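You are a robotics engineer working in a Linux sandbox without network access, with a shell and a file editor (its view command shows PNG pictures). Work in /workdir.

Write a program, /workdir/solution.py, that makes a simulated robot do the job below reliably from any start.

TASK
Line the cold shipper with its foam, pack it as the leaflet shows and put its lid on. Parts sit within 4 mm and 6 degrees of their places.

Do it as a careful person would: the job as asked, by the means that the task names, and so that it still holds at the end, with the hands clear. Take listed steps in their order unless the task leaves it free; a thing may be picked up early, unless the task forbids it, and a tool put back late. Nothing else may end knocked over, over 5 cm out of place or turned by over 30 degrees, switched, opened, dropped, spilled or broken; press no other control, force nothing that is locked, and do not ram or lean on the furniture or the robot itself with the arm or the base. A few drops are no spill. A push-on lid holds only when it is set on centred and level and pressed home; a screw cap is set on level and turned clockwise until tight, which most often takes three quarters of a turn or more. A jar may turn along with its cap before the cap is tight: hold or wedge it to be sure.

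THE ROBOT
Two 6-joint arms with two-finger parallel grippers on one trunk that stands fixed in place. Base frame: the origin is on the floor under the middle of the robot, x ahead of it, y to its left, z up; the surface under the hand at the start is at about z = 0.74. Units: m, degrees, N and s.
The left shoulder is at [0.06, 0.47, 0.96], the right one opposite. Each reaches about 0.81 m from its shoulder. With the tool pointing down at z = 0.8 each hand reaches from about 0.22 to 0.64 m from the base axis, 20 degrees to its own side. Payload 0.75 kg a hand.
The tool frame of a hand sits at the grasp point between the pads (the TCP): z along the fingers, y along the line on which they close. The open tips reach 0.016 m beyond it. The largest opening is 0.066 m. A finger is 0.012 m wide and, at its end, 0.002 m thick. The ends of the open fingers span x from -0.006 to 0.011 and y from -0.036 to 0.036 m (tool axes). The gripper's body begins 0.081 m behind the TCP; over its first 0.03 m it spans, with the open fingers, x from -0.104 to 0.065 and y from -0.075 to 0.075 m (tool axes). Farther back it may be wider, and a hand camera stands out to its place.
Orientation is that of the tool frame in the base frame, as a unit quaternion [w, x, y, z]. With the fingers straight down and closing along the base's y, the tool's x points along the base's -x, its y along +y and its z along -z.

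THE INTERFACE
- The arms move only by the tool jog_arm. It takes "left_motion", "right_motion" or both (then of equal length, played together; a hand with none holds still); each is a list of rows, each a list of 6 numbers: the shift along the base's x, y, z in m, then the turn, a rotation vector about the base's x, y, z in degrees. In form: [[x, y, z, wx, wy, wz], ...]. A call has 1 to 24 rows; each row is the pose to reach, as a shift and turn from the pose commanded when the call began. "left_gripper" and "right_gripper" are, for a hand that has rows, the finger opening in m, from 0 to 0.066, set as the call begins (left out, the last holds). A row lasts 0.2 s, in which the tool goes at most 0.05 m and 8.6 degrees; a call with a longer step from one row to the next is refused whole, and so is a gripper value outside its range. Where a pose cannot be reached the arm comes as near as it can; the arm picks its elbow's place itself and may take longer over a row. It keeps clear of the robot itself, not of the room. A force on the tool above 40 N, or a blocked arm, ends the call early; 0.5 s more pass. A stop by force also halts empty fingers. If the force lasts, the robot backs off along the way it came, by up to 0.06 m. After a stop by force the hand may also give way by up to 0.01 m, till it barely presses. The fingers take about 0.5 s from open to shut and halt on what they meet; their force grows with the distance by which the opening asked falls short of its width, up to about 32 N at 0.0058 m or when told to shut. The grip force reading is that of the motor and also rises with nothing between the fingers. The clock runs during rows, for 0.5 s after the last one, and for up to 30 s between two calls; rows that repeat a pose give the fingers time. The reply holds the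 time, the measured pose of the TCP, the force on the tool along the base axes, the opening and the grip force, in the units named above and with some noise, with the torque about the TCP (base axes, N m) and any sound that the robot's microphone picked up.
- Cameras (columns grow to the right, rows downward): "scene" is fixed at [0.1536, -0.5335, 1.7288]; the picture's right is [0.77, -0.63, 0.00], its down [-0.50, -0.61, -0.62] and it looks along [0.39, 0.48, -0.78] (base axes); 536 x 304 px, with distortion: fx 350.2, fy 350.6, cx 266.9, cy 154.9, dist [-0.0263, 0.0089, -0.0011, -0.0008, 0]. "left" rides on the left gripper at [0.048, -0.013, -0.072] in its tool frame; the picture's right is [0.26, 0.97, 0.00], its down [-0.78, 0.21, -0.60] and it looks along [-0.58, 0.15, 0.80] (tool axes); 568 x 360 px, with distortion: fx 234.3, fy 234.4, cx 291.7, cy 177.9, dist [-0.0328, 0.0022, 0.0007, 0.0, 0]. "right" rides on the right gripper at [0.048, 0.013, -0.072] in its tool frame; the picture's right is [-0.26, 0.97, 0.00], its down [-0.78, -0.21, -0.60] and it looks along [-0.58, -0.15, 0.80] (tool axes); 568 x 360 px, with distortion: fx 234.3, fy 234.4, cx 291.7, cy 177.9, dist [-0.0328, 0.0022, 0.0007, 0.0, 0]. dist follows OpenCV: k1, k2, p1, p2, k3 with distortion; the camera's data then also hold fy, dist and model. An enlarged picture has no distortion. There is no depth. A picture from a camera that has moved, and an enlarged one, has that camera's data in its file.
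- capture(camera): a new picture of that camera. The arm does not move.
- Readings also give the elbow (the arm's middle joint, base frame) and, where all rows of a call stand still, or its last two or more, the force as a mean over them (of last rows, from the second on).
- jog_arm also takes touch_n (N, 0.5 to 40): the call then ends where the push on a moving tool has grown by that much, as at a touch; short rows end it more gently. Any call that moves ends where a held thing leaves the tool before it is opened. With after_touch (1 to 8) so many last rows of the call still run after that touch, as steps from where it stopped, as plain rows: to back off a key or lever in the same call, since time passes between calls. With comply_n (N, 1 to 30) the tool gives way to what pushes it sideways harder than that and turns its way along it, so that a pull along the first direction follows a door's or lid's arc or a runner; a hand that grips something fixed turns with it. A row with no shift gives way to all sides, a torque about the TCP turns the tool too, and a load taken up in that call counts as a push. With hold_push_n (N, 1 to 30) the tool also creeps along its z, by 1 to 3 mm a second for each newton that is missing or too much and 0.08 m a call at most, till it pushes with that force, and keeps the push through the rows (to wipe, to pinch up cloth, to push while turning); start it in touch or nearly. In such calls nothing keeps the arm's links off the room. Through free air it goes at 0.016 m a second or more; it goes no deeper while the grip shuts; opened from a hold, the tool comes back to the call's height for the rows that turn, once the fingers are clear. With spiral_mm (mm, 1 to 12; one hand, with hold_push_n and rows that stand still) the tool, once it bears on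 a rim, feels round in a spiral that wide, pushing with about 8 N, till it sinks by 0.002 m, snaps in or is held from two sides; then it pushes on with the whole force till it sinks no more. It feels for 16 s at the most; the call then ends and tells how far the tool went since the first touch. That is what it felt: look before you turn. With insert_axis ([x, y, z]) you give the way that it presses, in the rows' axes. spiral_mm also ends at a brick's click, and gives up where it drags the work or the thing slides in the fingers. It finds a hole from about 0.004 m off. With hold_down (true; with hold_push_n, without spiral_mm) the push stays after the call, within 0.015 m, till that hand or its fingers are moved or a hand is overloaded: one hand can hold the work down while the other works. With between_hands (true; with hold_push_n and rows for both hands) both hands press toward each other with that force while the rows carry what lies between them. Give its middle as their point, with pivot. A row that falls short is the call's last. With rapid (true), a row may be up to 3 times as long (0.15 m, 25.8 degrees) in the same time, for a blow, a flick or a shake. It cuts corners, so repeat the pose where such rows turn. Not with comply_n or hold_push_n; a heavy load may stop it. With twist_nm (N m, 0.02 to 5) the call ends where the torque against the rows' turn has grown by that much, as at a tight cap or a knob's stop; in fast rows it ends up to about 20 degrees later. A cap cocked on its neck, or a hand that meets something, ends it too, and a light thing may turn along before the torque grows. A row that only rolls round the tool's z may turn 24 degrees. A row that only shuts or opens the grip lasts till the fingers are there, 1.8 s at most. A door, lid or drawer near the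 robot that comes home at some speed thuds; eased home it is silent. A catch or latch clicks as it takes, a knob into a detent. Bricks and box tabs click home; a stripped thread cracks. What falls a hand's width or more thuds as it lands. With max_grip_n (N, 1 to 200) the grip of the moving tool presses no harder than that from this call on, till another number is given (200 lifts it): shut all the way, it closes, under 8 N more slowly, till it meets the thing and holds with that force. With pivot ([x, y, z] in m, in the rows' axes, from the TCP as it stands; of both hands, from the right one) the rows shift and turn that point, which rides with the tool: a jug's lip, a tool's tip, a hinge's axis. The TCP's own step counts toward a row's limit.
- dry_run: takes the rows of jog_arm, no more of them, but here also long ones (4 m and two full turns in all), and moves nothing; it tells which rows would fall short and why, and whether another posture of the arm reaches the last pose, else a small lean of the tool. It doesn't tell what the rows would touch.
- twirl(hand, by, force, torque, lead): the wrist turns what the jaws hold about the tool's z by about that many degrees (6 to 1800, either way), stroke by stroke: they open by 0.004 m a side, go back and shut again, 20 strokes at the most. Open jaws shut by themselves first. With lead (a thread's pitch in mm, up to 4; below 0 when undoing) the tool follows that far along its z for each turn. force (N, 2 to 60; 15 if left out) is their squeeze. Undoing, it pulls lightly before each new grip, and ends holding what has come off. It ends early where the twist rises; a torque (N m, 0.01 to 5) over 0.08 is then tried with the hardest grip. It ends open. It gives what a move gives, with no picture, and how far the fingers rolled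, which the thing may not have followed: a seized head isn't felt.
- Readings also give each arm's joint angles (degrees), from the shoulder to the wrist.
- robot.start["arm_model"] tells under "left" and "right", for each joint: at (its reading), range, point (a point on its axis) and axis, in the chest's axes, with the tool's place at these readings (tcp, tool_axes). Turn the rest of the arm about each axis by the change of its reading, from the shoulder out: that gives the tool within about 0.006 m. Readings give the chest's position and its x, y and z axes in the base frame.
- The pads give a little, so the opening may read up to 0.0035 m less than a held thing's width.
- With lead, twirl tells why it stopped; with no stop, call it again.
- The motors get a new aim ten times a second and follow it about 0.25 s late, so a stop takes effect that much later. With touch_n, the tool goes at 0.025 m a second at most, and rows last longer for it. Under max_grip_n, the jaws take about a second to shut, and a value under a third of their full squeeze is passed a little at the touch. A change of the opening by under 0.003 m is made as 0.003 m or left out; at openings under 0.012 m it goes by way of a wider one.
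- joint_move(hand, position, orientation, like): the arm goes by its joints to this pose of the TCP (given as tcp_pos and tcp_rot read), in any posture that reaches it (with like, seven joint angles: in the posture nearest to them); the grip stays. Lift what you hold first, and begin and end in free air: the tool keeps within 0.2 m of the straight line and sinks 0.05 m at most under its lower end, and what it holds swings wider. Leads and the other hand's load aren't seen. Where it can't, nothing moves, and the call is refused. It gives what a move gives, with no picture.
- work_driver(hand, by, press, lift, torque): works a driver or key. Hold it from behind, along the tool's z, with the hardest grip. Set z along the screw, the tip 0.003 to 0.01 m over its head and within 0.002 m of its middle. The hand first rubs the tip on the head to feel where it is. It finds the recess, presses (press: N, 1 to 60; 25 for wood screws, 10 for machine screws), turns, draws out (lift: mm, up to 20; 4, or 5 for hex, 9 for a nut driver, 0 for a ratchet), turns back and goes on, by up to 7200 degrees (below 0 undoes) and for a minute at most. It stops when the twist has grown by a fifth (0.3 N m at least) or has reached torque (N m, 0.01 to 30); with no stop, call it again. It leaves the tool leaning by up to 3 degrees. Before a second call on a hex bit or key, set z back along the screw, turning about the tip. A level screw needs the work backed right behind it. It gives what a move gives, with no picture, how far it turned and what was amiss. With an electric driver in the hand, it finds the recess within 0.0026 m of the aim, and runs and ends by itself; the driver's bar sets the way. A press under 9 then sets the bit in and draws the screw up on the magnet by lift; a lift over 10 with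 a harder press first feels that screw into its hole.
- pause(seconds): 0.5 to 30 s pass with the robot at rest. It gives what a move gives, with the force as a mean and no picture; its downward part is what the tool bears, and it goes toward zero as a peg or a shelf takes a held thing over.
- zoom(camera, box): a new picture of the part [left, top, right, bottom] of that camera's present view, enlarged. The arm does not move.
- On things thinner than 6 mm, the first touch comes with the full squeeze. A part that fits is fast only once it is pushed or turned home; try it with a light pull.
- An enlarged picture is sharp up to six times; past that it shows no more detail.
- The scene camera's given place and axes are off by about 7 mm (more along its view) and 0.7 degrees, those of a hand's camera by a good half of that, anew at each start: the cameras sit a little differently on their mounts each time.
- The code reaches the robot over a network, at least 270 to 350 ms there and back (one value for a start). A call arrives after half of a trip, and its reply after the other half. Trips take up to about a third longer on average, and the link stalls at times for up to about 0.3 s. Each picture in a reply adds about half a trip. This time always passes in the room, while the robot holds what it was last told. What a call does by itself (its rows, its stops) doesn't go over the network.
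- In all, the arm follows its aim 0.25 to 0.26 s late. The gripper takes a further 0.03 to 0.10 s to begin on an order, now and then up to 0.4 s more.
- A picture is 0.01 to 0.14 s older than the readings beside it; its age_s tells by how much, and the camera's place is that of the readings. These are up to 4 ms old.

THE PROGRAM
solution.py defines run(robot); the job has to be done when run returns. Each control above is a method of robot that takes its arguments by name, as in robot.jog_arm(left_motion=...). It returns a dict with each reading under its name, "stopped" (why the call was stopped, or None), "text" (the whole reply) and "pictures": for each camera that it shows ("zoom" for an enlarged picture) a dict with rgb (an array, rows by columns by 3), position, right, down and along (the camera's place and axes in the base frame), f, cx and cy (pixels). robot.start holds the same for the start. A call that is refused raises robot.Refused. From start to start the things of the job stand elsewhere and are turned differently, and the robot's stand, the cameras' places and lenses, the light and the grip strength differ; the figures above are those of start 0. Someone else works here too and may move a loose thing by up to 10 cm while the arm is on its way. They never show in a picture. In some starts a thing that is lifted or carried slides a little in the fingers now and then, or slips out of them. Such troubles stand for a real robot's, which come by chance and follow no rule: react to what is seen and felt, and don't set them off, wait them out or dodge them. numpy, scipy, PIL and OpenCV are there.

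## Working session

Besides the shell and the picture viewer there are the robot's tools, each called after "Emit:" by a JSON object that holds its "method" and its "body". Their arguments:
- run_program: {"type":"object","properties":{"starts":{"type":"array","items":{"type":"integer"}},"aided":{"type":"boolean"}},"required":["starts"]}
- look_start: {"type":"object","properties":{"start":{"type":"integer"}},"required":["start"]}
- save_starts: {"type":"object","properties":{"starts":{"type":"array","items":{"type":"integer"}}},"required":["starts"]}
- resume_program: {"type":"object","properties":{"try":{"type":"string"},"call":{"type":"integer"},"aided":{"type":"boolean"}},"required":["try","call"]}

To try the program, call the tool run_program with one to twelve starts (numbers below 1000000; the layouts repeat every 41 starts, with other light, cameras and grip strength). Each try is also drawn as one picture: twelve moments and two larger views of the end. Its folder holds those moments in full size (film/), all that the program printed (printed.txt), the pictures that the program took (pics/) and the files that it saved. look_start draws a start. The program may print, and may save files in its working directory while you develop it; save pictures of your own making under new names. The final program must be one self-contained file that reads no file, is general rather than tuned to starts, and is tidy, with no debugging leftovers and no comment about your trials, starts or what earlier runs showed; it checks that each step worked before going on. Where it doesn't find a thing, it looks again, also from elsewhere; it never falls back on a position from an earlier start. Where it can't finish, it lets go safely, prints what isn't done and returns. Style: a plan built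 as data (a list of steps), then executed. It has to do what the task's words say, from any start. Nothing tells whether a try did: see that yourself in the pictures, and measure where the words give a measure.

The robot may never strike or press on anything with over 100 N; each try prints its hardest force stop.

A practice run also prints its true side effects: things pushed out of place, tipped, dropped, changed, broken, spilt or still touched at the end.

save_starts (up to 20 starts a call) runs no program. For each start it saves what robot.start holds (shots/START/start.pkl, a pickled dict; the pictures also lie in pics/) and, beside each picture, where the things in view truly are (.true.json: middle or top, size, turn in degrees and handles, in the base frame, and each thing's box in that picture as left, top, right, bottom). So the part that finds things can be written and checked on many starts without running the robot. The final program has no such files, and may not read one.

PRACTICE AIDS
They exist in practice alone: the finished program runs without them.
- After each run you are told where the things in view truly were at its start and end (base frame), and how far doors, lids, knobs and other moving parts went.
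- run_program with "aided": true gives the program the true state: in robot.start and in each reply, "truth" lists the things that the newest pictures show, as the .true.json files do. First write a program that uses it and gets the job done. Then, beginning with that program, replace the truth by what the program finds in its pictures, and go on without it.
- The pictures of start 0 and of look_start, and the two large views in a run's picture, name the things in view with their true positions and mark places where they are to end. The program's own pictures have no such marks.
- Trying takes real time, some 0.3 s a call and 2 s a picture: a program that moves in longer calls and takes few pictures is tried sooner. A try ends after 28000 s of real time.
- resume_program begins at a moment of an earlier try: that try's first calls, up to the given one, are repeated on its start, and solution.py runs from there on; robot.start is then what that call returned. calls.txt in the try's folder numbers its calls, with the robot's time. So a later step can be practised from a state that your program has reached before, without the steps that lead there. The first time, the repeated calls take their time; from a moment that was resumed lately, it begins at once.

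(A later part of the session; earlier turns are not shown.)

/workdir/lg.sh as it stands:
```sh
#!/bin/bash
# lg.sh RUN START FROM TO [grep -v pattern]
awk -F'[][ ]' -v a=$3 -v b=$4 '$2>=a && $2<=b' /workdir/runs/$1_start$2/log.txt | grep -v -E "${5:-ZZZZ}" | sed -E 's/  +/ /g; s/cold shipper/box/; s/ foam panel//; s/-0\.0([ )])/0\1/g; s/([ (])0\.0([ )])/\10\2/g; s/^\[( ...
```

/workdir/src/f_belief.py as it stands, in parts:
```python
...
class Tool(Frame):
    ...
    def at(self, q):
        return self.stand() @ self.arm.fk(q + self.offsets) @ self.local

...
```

Emit:
{"method": "run_program", "body": {"starts": [0,4,5,7,23,28,12,13,14,16], "aided": true}}

```text
start 0: the program ran to its end; ended at 758 s after 415 calls; force stops 0; side effects: none; picture: runs/019_start0/film.png
truly, at the start (base frame, m): cold shipper middle [0.44, 0.048, 0.781], turned -7.0 degrees; foam floor pad middle [0.391, 0.381, 0.784], turned -84.0 degrees; long foam panel middle [0.64, 0.38, 0.788], turned -90.0 degrees; short foam panel middle [0.53, 0.444, 0.788], turned -90.0 degrees; ice brick middle [0.509, -0.118, 0.784], turned -85.0 degrees; frozen pesto jar middle [0.499, -0.294, 0.781], turned 72.0 degrees; long foam panel middle [0.585, 0.38, 0.788], turned -90.0 degrees; short foam panel middle [0.53, 0.316, 0.788], turned -90.0 degrees; ice brick middle [0.4, -0.111, 0.784], turned -76.0 degrees; frozen pesto jar middle [0.323, -0.246, 0.781], turned -32.0 degrees; shipper lid middle [0.744, -0.284, 0.768], turned -98.0 degrees; frozen sausage stromboli middle [0.525, -0.458, 0.756], turned -87.0 degrees
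truly, at the end (base frame, m): cold shipper middle [0.38, 0.092, 0.781], turned -98.0 degrees; foam floor pad middle [0.379, 0.092, 0.788], turned -98.0 degrees; long foam panel middle [0.64, 0.38, 0.788], turned -90.0 degrees; short foam panel middle [0.53, 0.444, 0.788], turned -90.0 degrees; ice brick middle [0.509, -0.118, 0.784], turned -85.0 degrees; frozen pesto jar middle [0.499, -0.294, 0.781], turned 72.0 degrees; long foam panel middle [0.585, 0.38, 0.788], turned -90.0 degrees; short foam panel middle [0.53, 0.316, 0.788], turned -90.0 degrees; ice brick middle [0.4, -0.111, 0.784], turned -76.0 degrees; frozen pesto jar middle [0.323, -0.246, 0.781], turned -32.0 degrees; shipper lid middle [0.744, -0.284, 0.768], turned -98.0 degrees; frozen sausage stromboli middle [0.525, -0.458, 0.756], turned -87.0 degrees
truly, parts that move: brown pizza box lid flap turns from 90 (shut) to 0 (open) degrees: 0 at the start, 0 to 0 on the way, 0 at the end; brown pizza box left lid wing turns from 90 (shut) to 0 (open) degrees: 0 at the start, 0 to 0 on the way, 0 at the end; brown pizza box lid turns from 90 (shut) to 0 (open) degrees: -0 at the start, -0 to -0 on the way, -0 at the end; brown pizza box back wall turns from 90 (shut) to 0 (open) degrees: -0 at the start, -0 to -0 on the way, -0 at the end; brown pizza box left side turns from 90 (shut) to 0 (open) degrees: 0 at the start, 0 to 0 on the way, 0 at the end; brown pizza box left back ear turns from 90 (shut) to 0 (open) degrees: 0 at the start, 0 to 0 on the way, 0 at the end
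trouble: the cold shipper is not where it was
trouble: not found: cold shipper, foam floor pad
trouble: not found: cold shipper, foam floor pad
trouble: not found: cold shipper, foam floor pad
trouble: not found: cold shipper, foam floor pad
trouble: not found: cold shipper, foam floor pad
trouble: not found: cold shipper, foam floor pad
NOT done: lay the floor pad in
NOT done: stand the first long panel in
NOT done: stand the second long panel in
NOT done: stand the first short panel in
NOT done: stand the second short panel in
NOT done: put the first ice brick in its slot
NOT done: put the second ice brick in its slot
NOT done: put the first jar in its pocket
NOT done: put the second jar in its pocket
NOT done: put the lid on
calls 415 pics 281 clock 758 real 787 cpu 165

start 4: the program ran to its end; ended at 953 s after 528 calls; force stops 0; side effects: none; picture: runs/019_start4/film.png
truly, at the start (base frame, m): cold shipper middle [0.471, 0.15, 0.781], turned -110.0 degrees; foam floor pad middle [0.4, 0.455, 0.784], turned -81.0 degrees; long foam panel middle [0.64, 0.43, 0.788], turned -90.0 degrees; short foam panel middle [0.53, 0.494, 0.788], turned -90.0 degrees; ice brick middle [0.492, -0.043, 0.784], turned -108.0 degrees; frozen pesto jar middle [0.335, -0.185, 0.781], turned -173.0 degrees; long foam panel middle [0.585, 0.43, 0.788], turned -90.0 degrees; short foam panel middle [0.53, 0.366, 0.788], turned -90.0 degrees; ice brick middle [0.418, -0.124, 0.784], turned -97.0 degrees; frozen pesto jar middle [0.47, -0.237, 0.781], turned -57.0 degrees; shipper lid middle [0.682, -0.209, 0.768], turned 93.0 degrees
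truly, at the end (base frame, m): cold shipper middle [0.383, 0.164, 0.781], turned -95.0 degrees; shipper lid middle [0.383, 0.164, 0.852], turned 85.0 degrees
truly, parts that move: brown pizza box lid flap turns from 90 (shut) to 0 (open) degrees: 0 at the start, 0 to 0 on the way, 0 at the end; brown pizza box left lid wing turns from 90 (shut) to 0 (open) degrees: 0 at the start, 0 to 0 on the way, 0 at the end; brown pizza box lid turns from 90 (shut) to 0 (open) degrees: -0 at the start, -0 to -0 on the way, -0 at the end; brown pizza box left back ear turns from 90 (shut) to 0 (open) degrees: 0 at the start, 0 to 0 on the way, 0 at the end; brown pizza box left side turns from 90 (shut) to 0 (open) degrees: 0 at the start, 0 to 0 on the way, 0 at the end; brown pizza box back wall turns from 90 (shut) to 0 (open) degrees: -0 at the start, -0 to -0 on the way, -0 at the end; brown pizza box right lid wing turns from 90 (shut) to 0 (open) degrees: 0 at the start, 0 to 0 on the way, 0 at the end
trouble: the foam floor pad is not where it was
cannot see the pesto jar in the hand
calls 528 pics 227 clock 952 real 993 cpu 131

start 5: the program ran to its end; ended at 922 s after 532 calls; force stops 0; side effects: none; picture: runs/019_start5/film.png
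truly, at the start (base frame, m): cold shipper middle [0.538, 0.046, 0.781], turned 1.0 degrees; foam floor pad middle [0.445, 0.405, 0.784], turned -86.0 degrees; long foam panel middle [0.69, 0.38, 0.788], turned -90.0 degrees; short foam panel middle [0.58, 0.444, 0.788], turned -90.0 degrees; ice brick middle [0.432, -0.109, 0.784], turned -87.0 degrees; frozen pesto jar middle [0.494, -0.257, 0.781], turned -96.0 degrees; long foam panel middle [0.635, 0.38, 0.788], turned -90.0 degrees; short foam panel middle [0.58, 0.316, 0.788], turned -90.0 degrees; ice brick middle [0.462, -0.171, 0.784], turned -75.0 degrees; frozen pesto jar middle [0.405, -0.309, 0.781], turned 90.0 degrees; shipper lid middle [0.631, -0.243, 0.768], turned -93.0 degrees
truly, at the end (base frame, m): cold shipper middle [0.413, 0.12, 0.781], turned -86.0 degrees; foam floor pad middle [0.412, 0.12, 0.788], turned -86.0 degrees; long foam panel middle [0.353, 0.116, 0.804], turned -86.0 degrees; short foam panel middle [0.405, 0.225, 0.804], turned 4.0 degrees; ice brick middle [0.417, 0.04, 0.8], turned -86.0 degrees; frozen pesto jar middle [0.41, 0.156, 0.797], turned 9.0 degrees; long foam panel middle [0.472, 0.124, 0.804], turned -86.0 degrees; short foam panel middle [0.419, 0.014, 0.804], turned 4.0 degrees; ice brick middle [0.406, 0.199, 0.8], turned 94.0 degrees; frozen pesto jar middle [0.414, 0.083, 0.797], turned -162.0 degrees; shipper lid middle [0.413, 0.119, 0.852], turned -86.0 degrees
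truly, parts that move: brown pizza box lid flap turns from 90 (shut) to 0 (open) degrees: 0 at the start, 0 to 0 on the way, 0 at the end; brown pizza box left lid wing turns from 90 (shut) to 0 (open) degrees: 0 at the start, 0 to 0 on the way, 0 at the end; brown pizza box left back ear turns from 90 (shut) to 0 (open) degrees: 0 at the start, 0 to 0 on the way, 0 at the end; brown pizza box left side turns from 90 (shut) to 0 (open) degrees: 0 at the start, 0 to 0 on the way, 0 at the end; brown pizza box lid turns from 90 (shut) to 0 (open) degrees: -0 at the start, -0 to -0 on the way, -0 at the end; brown pizza box back wall turns from 90 (shut) to 0 (open) degrees: -0 at the start, -0 to -0 on the way, -0 at the end; brown pizza box right lid wing turns from 90 (shut) to 0 (open) degrees: 0 at the start, 0 to 0 on the way, 0 at the end
trouble: the foam floor pad is not where it was
cannot see the pesto jar in the hand
calls 532 pics 228 clock 922 real 961 cpu 121

start 7: the program ran to its end; ended at 895 s after 536 calls; force stops 0; side effects: none; picture: runs/019_start7/film.png
truly, at the start (base frame, m): cold shipper middle [0.51, -0.012, 0.781], turned -98.0 degrees; foam floor pad middle [0.368, 0.26, 0.784], turned -90.0 degrees; long foam panel middle [0.59, 0.28, 0.788], turned -90.0 degrees; short foam panel middle [0.48, 0.344, 0.788], turned -90.0 degrees; ice brick middle [0.344, -0.202, 0.784], turned -84.0 degrees; frozen pesto jar middle [0.376, -0.377, 0.781], turned -167.0 degrees; long foam panel middle [0.535, 0.28, 0.788], turned -90.0 degrees; short foam panel middle [0.48, 0.216, 0.788], turned -90.0 degrees; ice brick middle [0.393, -0.264, 0.784], turned -81.0 degrees; frozen pesto jar middle [0.358, -0.124, 0.781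], turned 100.0 degrees; shipper lid middle [0.566, -0.347, 0.768], turned -91.0 degrees
truly, at the end (base frame, m): cold shipper middle [0.361, 0.007, 0.781], turned 6.0 degrees; foam floor pad middle [0.362, 0.007, 0.788], turned -174.0 degrees; long foam panel middle [0.369, -0.053, 0.804], turned 6.0 degrees; short foam panel middle [0.257, -0.005, 0.804], turned -84.0 degrees; long foam panel middle [0.355, 0.067, 0.804], turned 6.0 degrees; short foam panel middle [0.466, 0.016, 0.804], turned -84.0 degrees; ice brick middle [0.283, -0.001, 0.8], turned -174.0 degrees; shipper lid middle [0.361, 0.006, 0.852], turned -174.0 degrees; frozen sausage stromboli middle [0.475, -0.558, 0.756], turned -87.0 degrees
truly, parts that move: brown pizza box lid flap turns from 90 (shut) to 0 (open) degrees: 0 at the start, 0 to 0 on the way, 0 at the end; brown pizza box left lid wing turns from 90 (shut) to 0 (open) degrees: 0 at the start, 0 to 0 on the way, 0 at the end; brown pizza box lid turns from 90 (shut) to 0 (open) degrees: -0 at the start, -0 to -0 on the way, -0 at the end; brown pizza box back wall turns from 90 (shut) to 0 (open) degrees: -0 at the start, -0 to -0 on the way, -0 at the end; brown pizza box right lid wing turns from 90 (shut) to 0 (open) degrees: 0 at the start, 0 to 0 on the way, 0 at the end; brown pizza box left back ear turns from 90 (shut) to 0 (open) degrees: 0 at the start, 0 to 0 on the way, 0 at the end
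trouble: the foam floor pad has been moved
trouble: the foam floor pad is not where it was
trouble: stopped in row 6 (right hand): the held thing left the tool; the commanded pose is now the measured one
calls 536 pics 250 clock 895 real 932 cpu 127

start 23: the program ran to its end; ended at 878 s after 507 calls; force stops 0; side effects: none; picture: runs/019_start23/film.png
truly, at the start (base frame, m): cold shipper middle [0.437, 0.115, 0.781], turned -8.0 degrees; foam floor pad middle [0.391, 0.341, 0.784], turned -92.0 degrees; long foam panel middle [0.64, 0.33, 0.788], turned -90.0 degrees; short foam panel middle [0.53, 0.394, 0.788], turned -90.0 degrees; ice brick middle [0.477, -0.059, 0.784], turned -75.0 degrees; frozen pesto jar middle [0.64, 0.044, 0.781], turned -36.0 degrees; long foam panel middle [0.585, 0.33, 0.788], turned -90.0 degrees; short foam panel middle [0.53, 0.266, 0.788], turned -90.0 degrees; ice brick middle [0.459, -0.13, 0.784], turned -123.0 degrees; frozen pesto jar middle [0.317, -0.226, 0.781], turned -90.0 degrees; shipper lid middle [0.612, -0.274, 0.768], turned -82.0 degrees
truly, at the end (base frame, m): cold shipper middle [0.41, -0.062, 0.781], turned 7.0 degrees; long foam panel middle [0.417, -0.121, 0.804], turned 7.0 degrees; short foam panel middle [0.306, -0.076, 0.804], turned -83.0 degrees; ice brick middle [0.49, -0.052, 0.8], turned 7.0 degrees; frozen pesto jar middle [0.374, -0.067, 0.797], turned -91.0 degrees; long foam panel middle [0.403, -0.002, 0.804], turned 7.0 degrees; short foam panel middle [0.515, -0.05, 0.804], turned -83.0 degrees; frozen pesto jar middle [0.446, -0.057, 0.797], turned -88.0 degrees; shipper lid middle [0.41, -0.062, 0.852], turned -173.0 degrees; frozen sausage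 stromboli middle [0.525, -0.508, 0.756], turned -87.0 degrees; brown pizza box lid flap middle [0.48, -0.592, 0.741], turned to 0.0 degrees (shut 90.0, open 0.0); brown pizza box left lid wing middle [0.364, -0.71, 0.741], turned to 0.0 degrees (shut 90.0, open 0.0)
truly, parts that move: brown pizza box lid flap turns from 90 (shut) to 0 (open) degrees: 0 at the start, 0 to 0 on the way, 0 at the end; brown pizza box left lid wing turns from 90 (shut) to 0 (open) degrees: 0 at the start, 0 to 0 on the way, 0 at the end; brown pizza box lid turns from 90 (shut) to 0 (open) degrees: -0 at the start, -0 to -0 on the way, -0 at the end; brown pizza box back wall turns from 90 (shut) to 0 (open) degrees: -0 at the start, -0 to -0 on the way, -0 at the end; brown pizza box left back ear turns from 90 (shut) to 0 (open) degrees: 0 at the start, 0 to 0 on the way, 0 at the end; brown pizza box right lid wing turns from 90 (shut) to 0 (open) degrees: 0 at the start, 0 to 0 on the way, 0 at the end
trouble: the foam floor pad is not where it was
calls 507 pics 222 clock 877 real 890 cpu 102

start 28: the program ran to its end; ended at 893 s after 512 calls; force stops 0; side effects: none; picture: runs/019_start28/film.png
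truly, at the start (base frame, m): cold shipper middle [0.527, 0.035, 0.781], turned -110.0 degrees; foam floor pad middle [0.418, 0.323, 0.784], turned -90.0 degrees; long foam panel middle [0.64, 0.33, 0.788], turned -90.0 degrees; short foam panel middle [0.53, 0.394, 0.788], turned -90.0 degrees; ice brick middle [0.451, -0.151, 0.784], turned -71.0 degrees; frozen pesto jar middle [0.361, -0.083, 0.781], turned 5.0 degrees; long foam panel middle [0.585, 0.33, 0.788], turned -90.0 degrees; short foam panel middle [0.53, 0.266, 0.788], turned -90.0 degrees; ice brick middle [0.436, -0.216, 0.784], turned -80.0 degrees; frozen pesto jar middle [0.427, -0.317, 0.781], turned -146.0 degrees; shipper lid middle [0.602, -0.305, 0.768], turned -91.0 degrees
truly, at the end (base frame, m): cold shipper middle [0.404, 0.105, 0.781], turned 174.0 degrees; shipper lid middle [0.405, 0.105, 0.852], turned -6.0 degrees; frozen sausage stromboli middle [0.525, -0.508, 0.756], turned -87.0 degrees
truly, parts that move: brown pizza box lid flap turns from 90 (shut) to 0 (open) degrees: 0 at the start, 0 to 0 on the way, 0 at the end; brown pizza box left lid wing turns from 90 (shut) to 0 (open) degrees: 0 at the start, 0 to 0 on the way, 0 at the end; brown pizza box left back ear turns from 90 (shut) to 0 (open) degrees: 0 at the start, 0 to 0 on the way, 0 at the end; brown pizza box lid turns from 90 (shut) to 0 (open) degrees: -0 at the start, -0 to -0 on the way, -0 at the end; brown pizza box back wall turns from 90 (shut) to 0 (open) degrees: -0 at the start, -0 to -0 on the way, -0 at the end; brown pizza box right lid wing turns from 90 (shut) to 0 (open) degrees: 0 at the start, 0 to 0 on the way, 0 at the end
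trouble: the foam floor pad is not where it was
trouble: the pesto jar has been moved
calls 512 pics 216 clock 893 real 916 cpu 118

start 12: the program ran to its end; ended at 996 s after 607 calls; force stops 0; side effects: none; picture: runs/019_start12/film.png
truly, at the start (base frame, m): cold shipper middle [0.567, 0.098, 0.781], turned 30.0 degrees; foam floor pad middle [0.403, 0.392, 0.784], turned -82.0 degrees; long foam panel middle [0.64, 0.38, 0.788], turned -90.0 degrees; short foam panel middle [0.53, 0.444, 0.788], turned -90.0 degrees; ice brick middle [0.455, -0.094, 0.784], turned -65.0 degrees; frozen pesto jar middle [0.406, -0.244, 0.781], turned 9.0 degrees; long foam panel middle [0.585, 0.38, 0.788], turned -90.0 degrees; short foam panel middle [0.53, 0.316, 0.788], turned -90.0 degrees; ice brick middle [0.375, -0.166, 0.784], turned -88.0 degrees; frozen pesto jar middle [0.421, -0.361, 0.781], turned 110.0 degrees; shipper lid middle [0.603, -0.24, 0.768], turned -97.0 degrees
truly, at the end (base frame, m): cold shipper middle [0.375, 0.114, 0.781], turned 92.0 degrees; shipper lid middle [0.376, 0.114, 0.852], turned -88.0 degrees
truly, parts that move: brown pizza box lid flap turns from 90 (shut) to 0 (open) degrees: 0 at the start, 0 to 0 on the way, 0 at the end; brown pizza box left lid wing turns from 90 (shut) to 0 (open) degrees: 0 at the start, 0 to 0 on the way, 0 at the end; brown pizza box lid turns from 90 (shut) to 0 (open) degrees: -0 at the start, -0 to -0 on the way, -0 at the end; brown pizza box back wall turns from 90 (shut) to 0 (open) degrees: -0 at the start, -0 to -0 on the way, -0 at the end; brown pizza box right lid wing turns from 90 (shut) to 0 (open) degrees: 0 at the start, 0 to 0 on the way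, 0 at the end
trouble: the foam floor pad is not where it was
trouble: the fingers did not get down around the long foam panel
trouble: the left hand was held back
calls 607 pics 271 clock 996 real 1055 cpu 142

start 13: the program ran to its end; ended at 688 s after 425 calls; force stops 0; side effects: none; picture: runs/019_start13/film.png
truly, at the start (base frame, m): cold shipper middle [0.517, 0.013, 0.781], turned 57.0 degrees; foam floor pad middle [0.349, 0.305, 0.784], turned -95.0 degrees; long foam panel middle [0.59, 0.28, 0.788], turned -90.0 degrees; short foam panel middle [0.48, 0.344, 0.788], turned -90.0 degrees; ice brick middle [0.464, -0.193, 0.784], turned -116.0 degrees; frozen pesto jar middle [0.312, -0.323, 0.781], turned 81.0 degrees; long foam panel middle [0.535, 0.28, 0.788], turned -90.0 degrees; short foam panel middle [0.48, 0.216, 0.788], turned -90.0 degrees; ice brick middle [0.338, -0.179, 0.784], turned -103.0 degrees; frozen pesto jar middle [0.333, -0.469, 0.781], turned -56.0 degrees; shipper lid middle [0.613, -0.384, 0.768], turned -155.0 degrees
truly, at the end (base frame, m): cold shipper middle [0.355, 0.0, 0.781], turned 71.0 degrees; foam floor pad middle [0.355, 0.001, 0.788], turned -109.0 degrees; long foam panel middle [0.412, -0.019, 0.804], turned -109.0 degrees; short foam panel middle [0.32, -0.1, 0.804], turned -19.0 degrees; ice brick middle [0.329, -0.074, 0.8], turned -110.0 degrees; frozen pesto jar middle [0.367, 0.036, 0.797], turned 179.0 degrees; long foam panel middle [0.298, 0.02, 0.804], turned -109.0 degrees; short foam panel middle [0.39, 0.1, 0.804], turned -19.0 degrees; ice brick middle [0.381, 0.076, 0.8], turned -109.0 degrees; shipper lid middle [0.355, -0.001, 0.852], turned -109.0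 degrees; frozen sausage stromboli middle [0.475, -0.558, 0.756], turned -87.0 degrees
truly, parts that move: brown pizza box lid flap turns from 90 (shut) to 0 (open) degrees: 0 at the start, 0 to 0 on the way, 0 at the end; brown pizza box left lid wing turns from 90 (shut) to 0 (open) degrees: 0 at the start, 0 to 0 on the way, 0 at the end; brown pizza box lid turns from 90 (shut) to 0 (open) degrees: -0 at the start, -0 to -0 on the way, -0 at the end; brown pizza box left back ear turns from 90 (shut) to 0 (open) degrees: 0 at the start, 0 to 0 on the way, 0 at the end; brown pizza box right lid wing turns from 90 (shut) to 0 (open) degrees: 0 at the start, 0 to 0 on the way, 0 at the end
trouble: the foam floor pad is not where it was
calls 425 pics 205 clock 688 real 772 cpu 92

start 14: the program ran to its end; ended at 882 s after 513 calls; force stops 0; side effects: none; picture: runs/019_start14/film.png
truly, at the start (base frame, m): cold shipper middle [0.457, 0.083, 0.781], turned -106.0 degrees; foam floor pad middle [0.407, 0.408, 0.784], turned 79.0 degrees; long foam panel middle [0.64, 0.38, 0.788], turned -90.0 degrees; short foam panel middle [0.53, 0.444, 0.788], turned -90.0 degrees; ice brick middle [0.416, -0.098, 0.784], turned -72.0 degrees; frozen pesto jar middle [0.37, -0.238, 0.781], turned -114.0 degrees; long foam panel middle [0.585, 0.38, 0.788], turned -90.0 degrees; short foam panel middle [0.53, 0.316, 0.788], turned -90.0 degrees; ice brick middle [0.436, -0.169, 0.784], turned -86.0 degrees; frozen pesto jar middle [0.376, -0.348, 0.781], turned 141.0 degrees; shipper lid middle [0.58, -0.239, 0.768], turned -94.0 degrees
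truly, at the end (base frame, m): cold shipper middle [0.39, 0.121, 0.781], turned -105.0 degrees; foam floor pad middle [0.389, 0.121, 0.788], turned 75.0 degrees; long foam panel middle [0.448, 0.104, 0.804], turned -105.0 degrees; short foam panel middle [0.362, 0.019, 0.804], turned -15.0 degrees; frozen pesto jar middle [0.399, 0.156, 0.797], turned -138.0 degrees; long foam panel middle [0.332, 0.136, 0.804], turned -105.0 degrees; ice brick middle [0.369, 0.043, 0.8], turned -105.0 degrees; frozen pesto jar middle [0.379, 0.087, 0.797], turned 120.0 degrees; shipper lid middle [0.39, 0.119, 0.852], turned -105.0 degrees
truly, parts that move: brown pizza box lid flap turns from 90 (shut) to 0 (open) degrees: 0 at the start, 0 to 0 on the way, 0 at the end; brown pizza box left lid wing turns from 90 (shut) to 0 (open) degrees: 0 at the start, 0 to 0 on the way, 0 at the end; brown pizza box lid turns from 90 (shut) to 0 (open) degrees: -0 at the start, -0 to -0 on the way, -0 at the end; brown pizza box left back ear turns from 90 (shut) to 0 (open) degrees: 0 at the start, 0 to 0 on the way, 0 at the end; brown pizza box left side turns from 90 (shut) to 0 (open) degrees: 0 at the start, 0 to 0 on the way, 0 at the end; brown pizza box back wall turns from 90 (shut) to 0 (open) degrees: -0 at the start, -0 to -0 on the way, -0 at the end; brown pizza box right lid wing turns from 90 (shut) to 0 (open) degrees: 0 at the start, 0 to 0 on the way, 0 at the end
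trouble: the cold shipper has been moved
trouble: the foam floor pad is not where it was
calls 513 pics 214 clock 882 real 937 cpu 123

start 16: the program ran to its end; ended at 640 s after 401 calls; force stops 0; side effects: none; picture: runs/019_start16/film.png
truly, at the start (base frame, m): cold shipper middle [0.458, 0.01, 0.781], turned 25.0 degrees; foam floor pad middle [0.342, 0.26, 0.784], turned -91.0 degrees; long foam panel middle [0.59, 0.28, 0.788], turned -90.0 degrees; short foam panel middle [0.48, 0.344, 0.788], turned -90.0 degrees; ice brick middle [0.448, -0.156, 0.784], turned -122.0 degrees; frozen pesto jar middle [0.339, -0.369, 0.781], turned -60.0 degrees; long foam panel middle [0.535, 0.28, 0.788], turned -90.0 degrees; short foam panel middle [0.48, 0.216, 0.788], turned -90.0 degrees; ice brick middle [0.307, -0.191, 0.784], turned -75.0 degrees; frozen pesto jar middle [0.391, -0.477, 0.781], turned 63.0 degrees; shipper lid middle [0.692, -0.282, 0.768], turned 169.0 degrees
truly, at the end (base frame, m): cold shipper middle [0.367, -0.004, 0.781], turned -6.0 degrees; foam floor pad middle [0.366, -0.004, 0.788], turned 174.0 degrees; long foam panel middle [0.361, -0.063, 0.804], turned -6.0 degrees; short foam panel middle [0.48, 0.344, 0.788], turned -90.0 degrees; ice brick middle [0.448, -0.156, 0.784], turned -122.0 degrees; frozen pesto jar middle [0.339, -0.369, 0.781], turned -60.0 degrees; long foam panel middle [0.373, 0.055, 0.804], turned -6.0 degrees; short foam panel middle [0.447, -0.012, 0.799], turned -96.0 degrees; ice brick middle [0.307, -0.191, 0.784], turned -75.0 degrees; shipper lid middle [0.692, -0.282, 0.768], turned 169.0 degrees; frozen sausage stromboli middle [0.475, -0.558, 0.756], turned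 -87.0 degrees; brown pizza box lid flap middle [0.43, -0.642, 0.741], turned to 0.0 degrees (shut 90.0, open 0.0)
truly, parts that move: brown pizza box lid flap turns from 90 (shut) to 0 (open) degrees: 0 at the start, 0 to 0 on the way, 0 at the end; brown pizza box left lid wing turns from 90 (shut) to 0 (open) degrees: 0 at the start, 0 to 0 on the way, 0 at the end; brown pizza box left back ear turns from 90 (shut) to 0 (open) degrees: 0 at the start, 0 to 0 on the way, 0 at the end; brown pizza box lid turns from 90 (shut) to 0 (open) degrees: -0 at the start, -0 to -0 on the way, -0 at the end; brown pizza box right lid wing turns from 90 (shut) to 0 (open) degrees: 0 at the start, 0 to 0 on the way, 0 at the end
trouble: the fingers did not close on the foam floor pad
trouble: the fingers did not close on the foam floor pad
trouble: the fingers did not close on the foam floor pad
trouble: the foam floor pad is not where it was
trouble: the fingers did not close on the short foam panel
trouble: the fingers did not close on the short foam panel
trouble: the fingers did not close on the short foam panel
trouble: the fingers did not close on the short foam panel
trouble: the fingers did not close on the short foam panel
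trouble: the short foam panel is not where it was
trouble: the fingers did not close on the short foam panel
NOT done: stand the first short panel in
NOT done: stand the second short panel in
NOT done: put the first ice brick in its slot
NOT done: put the second ice brick in its slot
NOT done: put the first jar in its pocket
NOT done: put the second jar in its pocket
NOT done: put the lid on
calls 401 pics 211 clock 639 real 667 cpu 102
```

```bash
cd /workdir && at() { grep "$3" runs/$1_start$2/log.txt | head -1 | sed -E 's/^\[([0-9]+).*/\1/'; }; n=$(at 019 13 "not where"); ./lg.sh 019 13 $((n-10)) $n | cut -c1-135; echo; n=$(at 019 0 "not where"); ./lg.sh 019 0 $((n-16)) $n "mem"| cut -c1-135 | head -16; echo;  n=$(at 019 16 "did not close"); ./lg.sh 019 16 $((n-3)) $((n+1)) | cut -c1-135; grep glide runs/019_start16/log.txt | grep -o "w[0-9]\.[0-9]$" | uniq -c | tr '\n' ' '
```

```text
51 glide l (357 -3 902) by (1 -0 -15) miss (-1.0 -1.0 -0.3 0.1 0.2 -0.1) F (2 -1 3) w5.8
53 fit box [l26, r27] q0.91 w0.91 s38 z1.4 d(0.3 0.2 0 0 0.0 0.3) err(1.0 0.1 0) yaw 0.5 tilt 0.0/0
53 fit foam floor pad [l26, r27] q0.93 w0.91 s69 z1.1 d(0 0 0 0 -0.1 -0.1) sq-0.43 err(1.4 0.5 -0.6) yaw 0.3 tilt 0.3/0
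53 REL est(0.8 -1.2 133.4) yaw -0.2 tilt 0.3 true(0.3 -0.9 134.0) yaw 0 tilt 0
54 glide l (357 -3 898) by (-1 -0 -3) miss (-0.2 -0.6 -0.2 0.2 0.1 0.1) F (-0 2 3) w5.8
55 glide l (357 -3 878) by (-0 -1 -20) miss (0 -0.6 0.1 0.1 -0.1 -0.1) F (1 -1 3) w5.8
57 glide l (357 -2 938) by (0 0 60) miss (0.3 0.1 -1.0 0.5 0.1 0.1) F (1 -3 -4) w37.7
59 fit box [l28, r29] q0.43 w0.42 s34 z2.7 BAD d(0.1 0 0 0 0.0 0.1) err(1.2 0.1 0) yaw 0.5 tilt 0.0/0
59 fit box [l28, r29] q0.42 w0.41 s33 z3.1 BAD d(-0.1 -0.2 0 0 0 0.1) err(1.4 -0.1 0) yaw 0.5 tilt 0.0/0
61 fit box [s31] q0.87 w0.88 s33 z5.8 d(-4.5 2.9 0 0 0 -0.1) err(1.4 1.1 0) yaw 0.3 tilt 0.0/0
61 mem co:96/90 fo:73/51
61 fit box [s31] q0.91 w0.89 s35 z4.2 d(-2.3 5.0 0 0 0 -30.1) err(1.1 1.2 0) yaw 0.4 tilt 0.0/0
61 mem co:98/95 fo:63/28
61 search box 30 (0.357 -0.002) 71
61 fit box [l28, r29, s31] q0.52 w0.49 s60 z4.3 BAD d(0.1 -0.7 0 0 0 -0.2) err(1.9 0 0) yaw 0.3 tilt 0.0/0
61 fit box [l28, r29, s31] q0.53 w0.51 s61 z5.3 BAD d(0.2 -0.4 0 0 0.0 -0.1) err(1.6 0.1 0) yaw 0.4 tilt 0.0/0
61 fit foam floor pad [l28, r29, s31] q0.38 w0.39 s41 z5.7 BAD d(0.8 -10.4 -16.9 -2.9 0.2 0.8) err(-4.6 5.3 44.7) yaw 0.9 tilt 3.4/0
61 PRINT trouble: the foam floor pad is not where it was

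60 glide l (378 90 879) by (-1 -0 -20) miss (1.0 0 -1.7 0.2 0 0.0) F (1 -1 3) w5.7
62 glide l (376 91 940) by (0 0 60) miss (1.0 0.5 -0.5 0.2 0 0.2) F (0 -1 -4) w37.8
65 fit box [l28, s29, r30] q0.47 w0.45 s56 z2.6 BAD d(0.1 -0.2 0 0 0 0.1) err(-2.4 -1.6 0) yaw 0.8 tilt 0.0/0
65 fit box [l28, s29, r30] q0.42 w0.44 s50 z6.7 BAD d(0.1 -0.1 0 0.0 0 0.1) err(-2.3 -1.5 0) yaw 0.8 tilt 0.0/0
67 fit box [s32] q0.63 w0.60 s26 z4.8 d(5.2 -4.3 0 0 0 0) err(-2.3 -1.3 0) yaw 0.8 tilt 0.0/0
67 fit box [s32] q0.24 w0.20 s9 z2.7 BAD d(0.5 -39.0 0 0 0 -2.3) err(-47.6 -26.7 0) yaw 28.4 tilt 0.0/0
67 fit box [s32] q0.39 w0.38 s18 z3.4 BAD d(17.6 -40.5 0 0 0.0 26.0) err(-11.3 -0.6 0) yaw -3.3 tilt 0.0/0
68 fit box [s33] q0.44 w0.41 s20 z6.2 BAD d(-2.7 -12.0 0 0 0 -14.8) err(-54.3 -42.3 0) yaw -89.1 tilt 0.0/0
69 fit box [s34] q0.62 w0.58 s25 z5.5 d(-10.6 2.7 0 0 0.0 0) err(-7.8 -44.4 0) yaw 0.7 tilt 0.0/0
69 fit box [s34] q0.44 w0.42 s19 z6.2 BAD d(-19.6 -25.1 0 0 0 15.0) err(-54.0 -41.4 0) yaw -89.2 tilt 0.0/0
69 fit box [s34] q0.22 w0.17 s9 z2.3 BAD d(-29.7 -50.5 0 0 0 -7.1) err(-41.1 -62.0 0) yaw 38.7 tilt 0.0/0
70 fit box [s35] q0.31 w0.33 s13 z2.2 BAD d(1.9 7.4 0 0 0.0 4.4) err(-135.0 -14.0 0) yaw 5.1 tilt 0.0/0
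70 fit box [s35] q0.29 w0.28 s11 z2.8 BAD d(16.5 38.6 0 0.0 0 3.5) err(-101.5 28.4 0) yaw 49.2 tilt 0.0/0
70 search box 31 none
71 search box 36 none
73 fit box [r38] q0.49 w0.47 s17 z1.2 BAD d(-0.5 0.4 0 0 0 0.2) err(-2.1 -1.4 0) yaw 0.9 tilt 0.0/0

72 fit box [l36, r37] q0.36 w0.30 s27 z1.1 BAD d(-0.2 -0.3 0 0 0 0.1) err(-4.9 -6.4 0) yaw -0.5 tilt 0.0/0
72 fit box [l36, r37] q0.37 w0.30 s27 z0.8 BAD d(-0.2 -0.2 0 0 0 0) err(-5.0 -6.2 0) yaw -0.6 tilt 0.0/0
74 fit box [s39] q0.84 w0.83 s37 z1.0 d(9.8 -3.9 0 0 0 0) err(-5.0 -6.1 0) yaw -0.6 tilt 0.0/0
74 mem co:97/58 fo:74/91
74 fit box [s39] q0.83 w0.80 s37 z3.3 d(5.8 33.4 0 0 0 30.0) err(-4.7 -6.4 0) yaw -0.6 tilt 0.0/0
74 mem co:94/56 fo:74/89
74 fit box [s39] q0.85 w0.84 s38 z3.1 d(-6.8 -2.1 0 0 0 -30.0) err(-5.2 -6.0 0) yaw -0.5 tilt 0.0/0
74 mem co:98/57 fo:75/91
74 search box 38 (0.350 -0.012) -6
74 fit box [l36, r37, s39] q0.54 w0.48 s64 z1.2 BAD d(-0.2 -0.3 0 0 0 0) err(-5.0 -6.4 0) yaw -0.6 tilt 0.0/0
74 fit box [l36, r37, s39] q0.54 w0.47 s63 z1.0 BAD d(-0.2 -0.2 0 0 0 0.0) err(-4.9 -6.3 0) yaw -0.6 tilt 0.0/0
75 PRINT trouble: the fingers did not close on the foam floor pad
      1 w2.3       7 w5.7      25 w9.9      13 w9.5       1 w0.0 
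```

```bash
cd /workdir && cat > at.sh <<'EOF'
#!/bin/bash
# at.sh RUN START PATTERN BEFORE AFTER [exclude] [nth]
n=$(grep -E "$3" /workdir/runs/$1_start$2/log.txt | sed -n "${7:-1}p" | sed -E 's/^\[([0-9]+).*/\1/')
/workdir/lg.sh $1 $2 $((n-$4)) $((n+$5)) "${6:-ZZZZ}" | sed -E 's/ tilt 0.0\/0//' | cut -c1-135
EOF
chmod +x at.sh; ./at.sh 019 16 "PLACED short" 28 0 "fit box|mem"; echo; ./at.sh 019 12 "not get down" 6 22 "mem"
```

```text
225 glide l (451 -19 962) by (-25 -232 0) miss (-0.9 -2.6 2.8 -0.6 -0.4 0.1) F (-14 14 -4) w9.5
226 glide r (370 -310 1000) by (-1 40 3) miss (1.1 -0.4 0.4 0 -0.1 -0.1) F (8 1 1) w66.0
229 fit box [l110, s111, r112] q0.90 w0.88 s81 z3.6 d(-0.2 0.3 0 0 0 0) err(-4.7 -4.5 0) yaw -0.1
229 fit short [l110, s111, r112] q0.97 w0.86 s70 z1.9 d(0.1 -0.4 0.3 -0.4 0.1 -0.4) sq-0.41 err(-4.5 -5.3 0) yaw -0.4 tilt 0.7/1
229 REL est(101.4 1.2 181.0) yaw -0.2 tilt 0.7 true(101.4 1.6 181.0) yaw 0 tilt 1
230 glide l (451 -18 947) by (-1 -1 -14) miss (0.5 -0.5 -1.0 -0.1 0 -0.3) F (14 -14 2) w9.5
233 fit box [l113, s114, r115] q0.90 w0.88 s79 z1.7 d(-0.1 -0.4 0 0 0 -0.1) err(-4.6 -5.0 0) yaw -0.2
233 fit short [l113, s114, r115] q0.97 w0.82 s66 z1.3 d(-0.2 0 -0.3 0 0.2 0) sq-0.40 err(-5.2 -6.1 -0.2) yaw 0.3 tilt 0.2/0
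233 REL est(100.9 1.0 167.8) yaw 0.5 tilt 0.2 true(101.4 1.6 168.0) yaw 0 tilt 0
234 glide l (450 -19 944) by (1 -1 -4) miss (-1.3 1.7 -4.7 0.7 0.8 -0.2) F (1 -1 1) w9.5
235 glide l (450 -19 944) by (-1 2 -5) miss (0.3 0.8 0.5 0.1 0 0.1) F (-13 12 -4) w9.5
236 glide l (450 -19 924) by (0 1 -19) miss (0.3 -0.1 0.4 -0.2 -0.1 0.1) F (2 -3 3) w9.5
237 glide l (454 -19 861) by (4 -1 -63) miss (0.8 -0.6 1.4 -0.6 -0.1 0) F (2 -2 3) w9.5
240 fit box [l116, s117, r118] q0.94 w0.93 s92 z4.4 d(0.2 0.8 0 0 0 0.1) err(-4.2 -4.3 0) yaw -0.1
240 fit short [l116, s117, r118] q0.91 w0.68 s37 z1.5 d(0.5 0 0.6 0.1 -0.5 -0.1) sq-0.41 err(-5.0 -6.5 0.4) yaw -0.1 tilt 0.5/0
240 REL est(103.8 -1.1 80.4) yaw 0 tilt 0.5 true(104.5 0.9 80.0) yaw 0 tilt 0
241 glide l (455 -19 857) by (2 1 -2) miss (1.2 -0.7 2.0 -0.3 -0.1 0.2) F (-2 1 2) w9.5
242 glide l (455 -19 857) by (1 -1 2) miss (-1.0 1.3 -3.9 0 -0.1 -0.1) F (-0 -0 -4) w9.5
243 glide l (455 -19 857) by (-1 1 -4) miss (-0.4 -1.3 2.9 -0.2 -0.1 -0.4) F (13 -13 -2) w9.5
244 glide l (455 -19 857) by (-0 -1 3) miss (-0.1 -0.9 -1.7 0.1 0.1 -0.2) F (2 -2 -5) w9.5
245 glide l (455 -19 840) by (-0 -1 -19) miss (0.4 -1.6 -2.5 0 -0.4 -0.4) F (-6 5 6) w9.5
248 fit box [l119, s120, r121] q0.91 w0.87 s87 z4.9 d(0.2 1.1 0 0 0.0 0.4) err(-4.8 -4.3 0) yaw -0.7
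248 fit short [l119, s120, r121] q0.92 w0.72 s31 z0.8 d(-0.4 0 -0.2 0 0.4 0) sq-0.41 err(-5.1 -6.3 1.5) yaw 0.3 tilt 0.6/1
248 REL est(104.3 -0.7 64.5) yaw 0 tilt 0.6 true(104.4 0.1 63.0) yaw -1 tilt 1
250 glide l (453 -18 897) by (0 0 55) miss (-0.6 -0.6 1.6 -0.3 0 0.2) F (-2 0 -5) w44.5
253 fit box [l122, s123, r124] q0.66 w0.74 s74 z8.7 d(11.0 1.0 0 0 0 -0.5) err(-5.7 -4.4 0) yaw -0.2
253 fit box [l122, s123, r124] q0.77 w0.74 s75 z4.6 d(11.3 0.9 0 0 0 -0.5) err(-5.5 -4.5 0) yaw -0.2
253 PLACED short est(100.1 -1.2 64.5) yaw 0 tilt 1.6 true(80.4 0.4 59.0) yaw 0 tilt 38
253 GRASP short right (0.460 -0.022 0.847) head 84 lean 21 w18

134 fit rack [l65, s66, r67] q0.87 w0.84 s88 z4.1 d(-0.2 -0.9 0 0 0 0.1) 
135 glide l (650 378 869) by (-2 2 -24) miss (3.7 -1.3 5.0 -0.2 -1.0 0.3) F (-20 1 -2) w43.9
136 glide l (650 378 859) by (4 -1 -5) miss (-0.6 -1.2 -3.1 -0.1 0.3 -0.2) F (-20 2 -1) w43.9
137 glide l (650 378 859) by (-1 -1 -3) miss (1.3 -1.0 4.5 -0.1 -0.3 0) F (-8 1 -1) w43.9
138 glide l (650 378 859) by (1 -1 5) miss (-0.3 0.2 2.1 -0.1 0.2 -0.1) F (-11 2 -1) w43.9
139 glide l (650 378 830) by (-0 0 -26) miss (-3.0 1.7 -8.6 0 1.5 0) F (-4 0 2) w43.9
139 PRINT trouble: the fingers did not get down around the long
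140 glide l (653 376 878) by (0 0 39) miss (-1.3 0.6 -6.1 -0.1 0.6 -0.2) F (1 0 -5) w43.9
140 GRASP long left (0.650 0.378 0.830) head -90 lean 10 w18
141 glide l (650 378 894) by (-4 2 10) miss (1.0 -0.2 -1.3 -0.2 0.2 -0.1) F (11 -0 -1) w65.9
144 fit rack [l68, s69, r70] q0.87 w0.85 s88 z3.2 d(0 0.2 0 0 0.0 0) 
145 glide l (650 378 869) by (3 -0 -26) miss (0 0.5 -0.3 -0.1 0.2 0.2) F (-20 1 0) w43.9
146 glide l (650 378 859) by (-0 0 -10) miss (-2.3 0.7 -1.9 0.1 0.8 0.1) F (3 -0 3) w43.9
148 PRINT trouble: the left hand was held back
149 glide l (647 377 877) by (0 0 28) miss (-3.0 1.5 -3.1 0.1 0.9 -0.1) F (22 -2 0) w43.9
149 GRASP long left (0.650 0.379 0.830) head -90 lean 20 w18
150 glide l (650 379 895) by (0 3 15) miss (0.9 -0.8 3.0 -0.2 -0.4 -0.2) F (21 -1 -0) w65.9
153 fit rack [l71, s72, r73] q0.88 w0.85 s89 z2.7 d(0 -0.2 0 0 0 0) 
154 glide l (650 379 870) by (-1 -1 -22) miss (0.2 -1.1 1.2 -0.2 -0.2 0.1) F (-20 1 -1) w43.9
155 glide l (650 379 860) by (0 -1 -9) miss (-0.2 -0.7 0.4 -0.1 -0.1 0.1) F (-11 -0 2) w43.9
156 glide l (650 379 830) by (-0 -1 -29) miss (1.4 0.5 0.3 0 0 0.2) F (4 0 2) w43.9
157 fit rack [l74] q0.90 w0.87 s33 z3.4 d(0.1 0.3 0 0 0.0 0) 
158 glide l (650 379 830) by (3 -0 1) miss (0.8 -0.2 0.1 -0.1 -0.1 0.1) F (-21 0 1) w43.9
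160 glide l (652 379 855) by (0 0 25) miss (0.7 -0.7 1.7 -0.1 -0.5 0.1) F (0 0 -5) w9.9
161 glide l (651 380 966) by (0 0 113) miss (-1.5 -0.3 -4.6 0 0.3 -0.4) F (16 -0 1) w9.9
```

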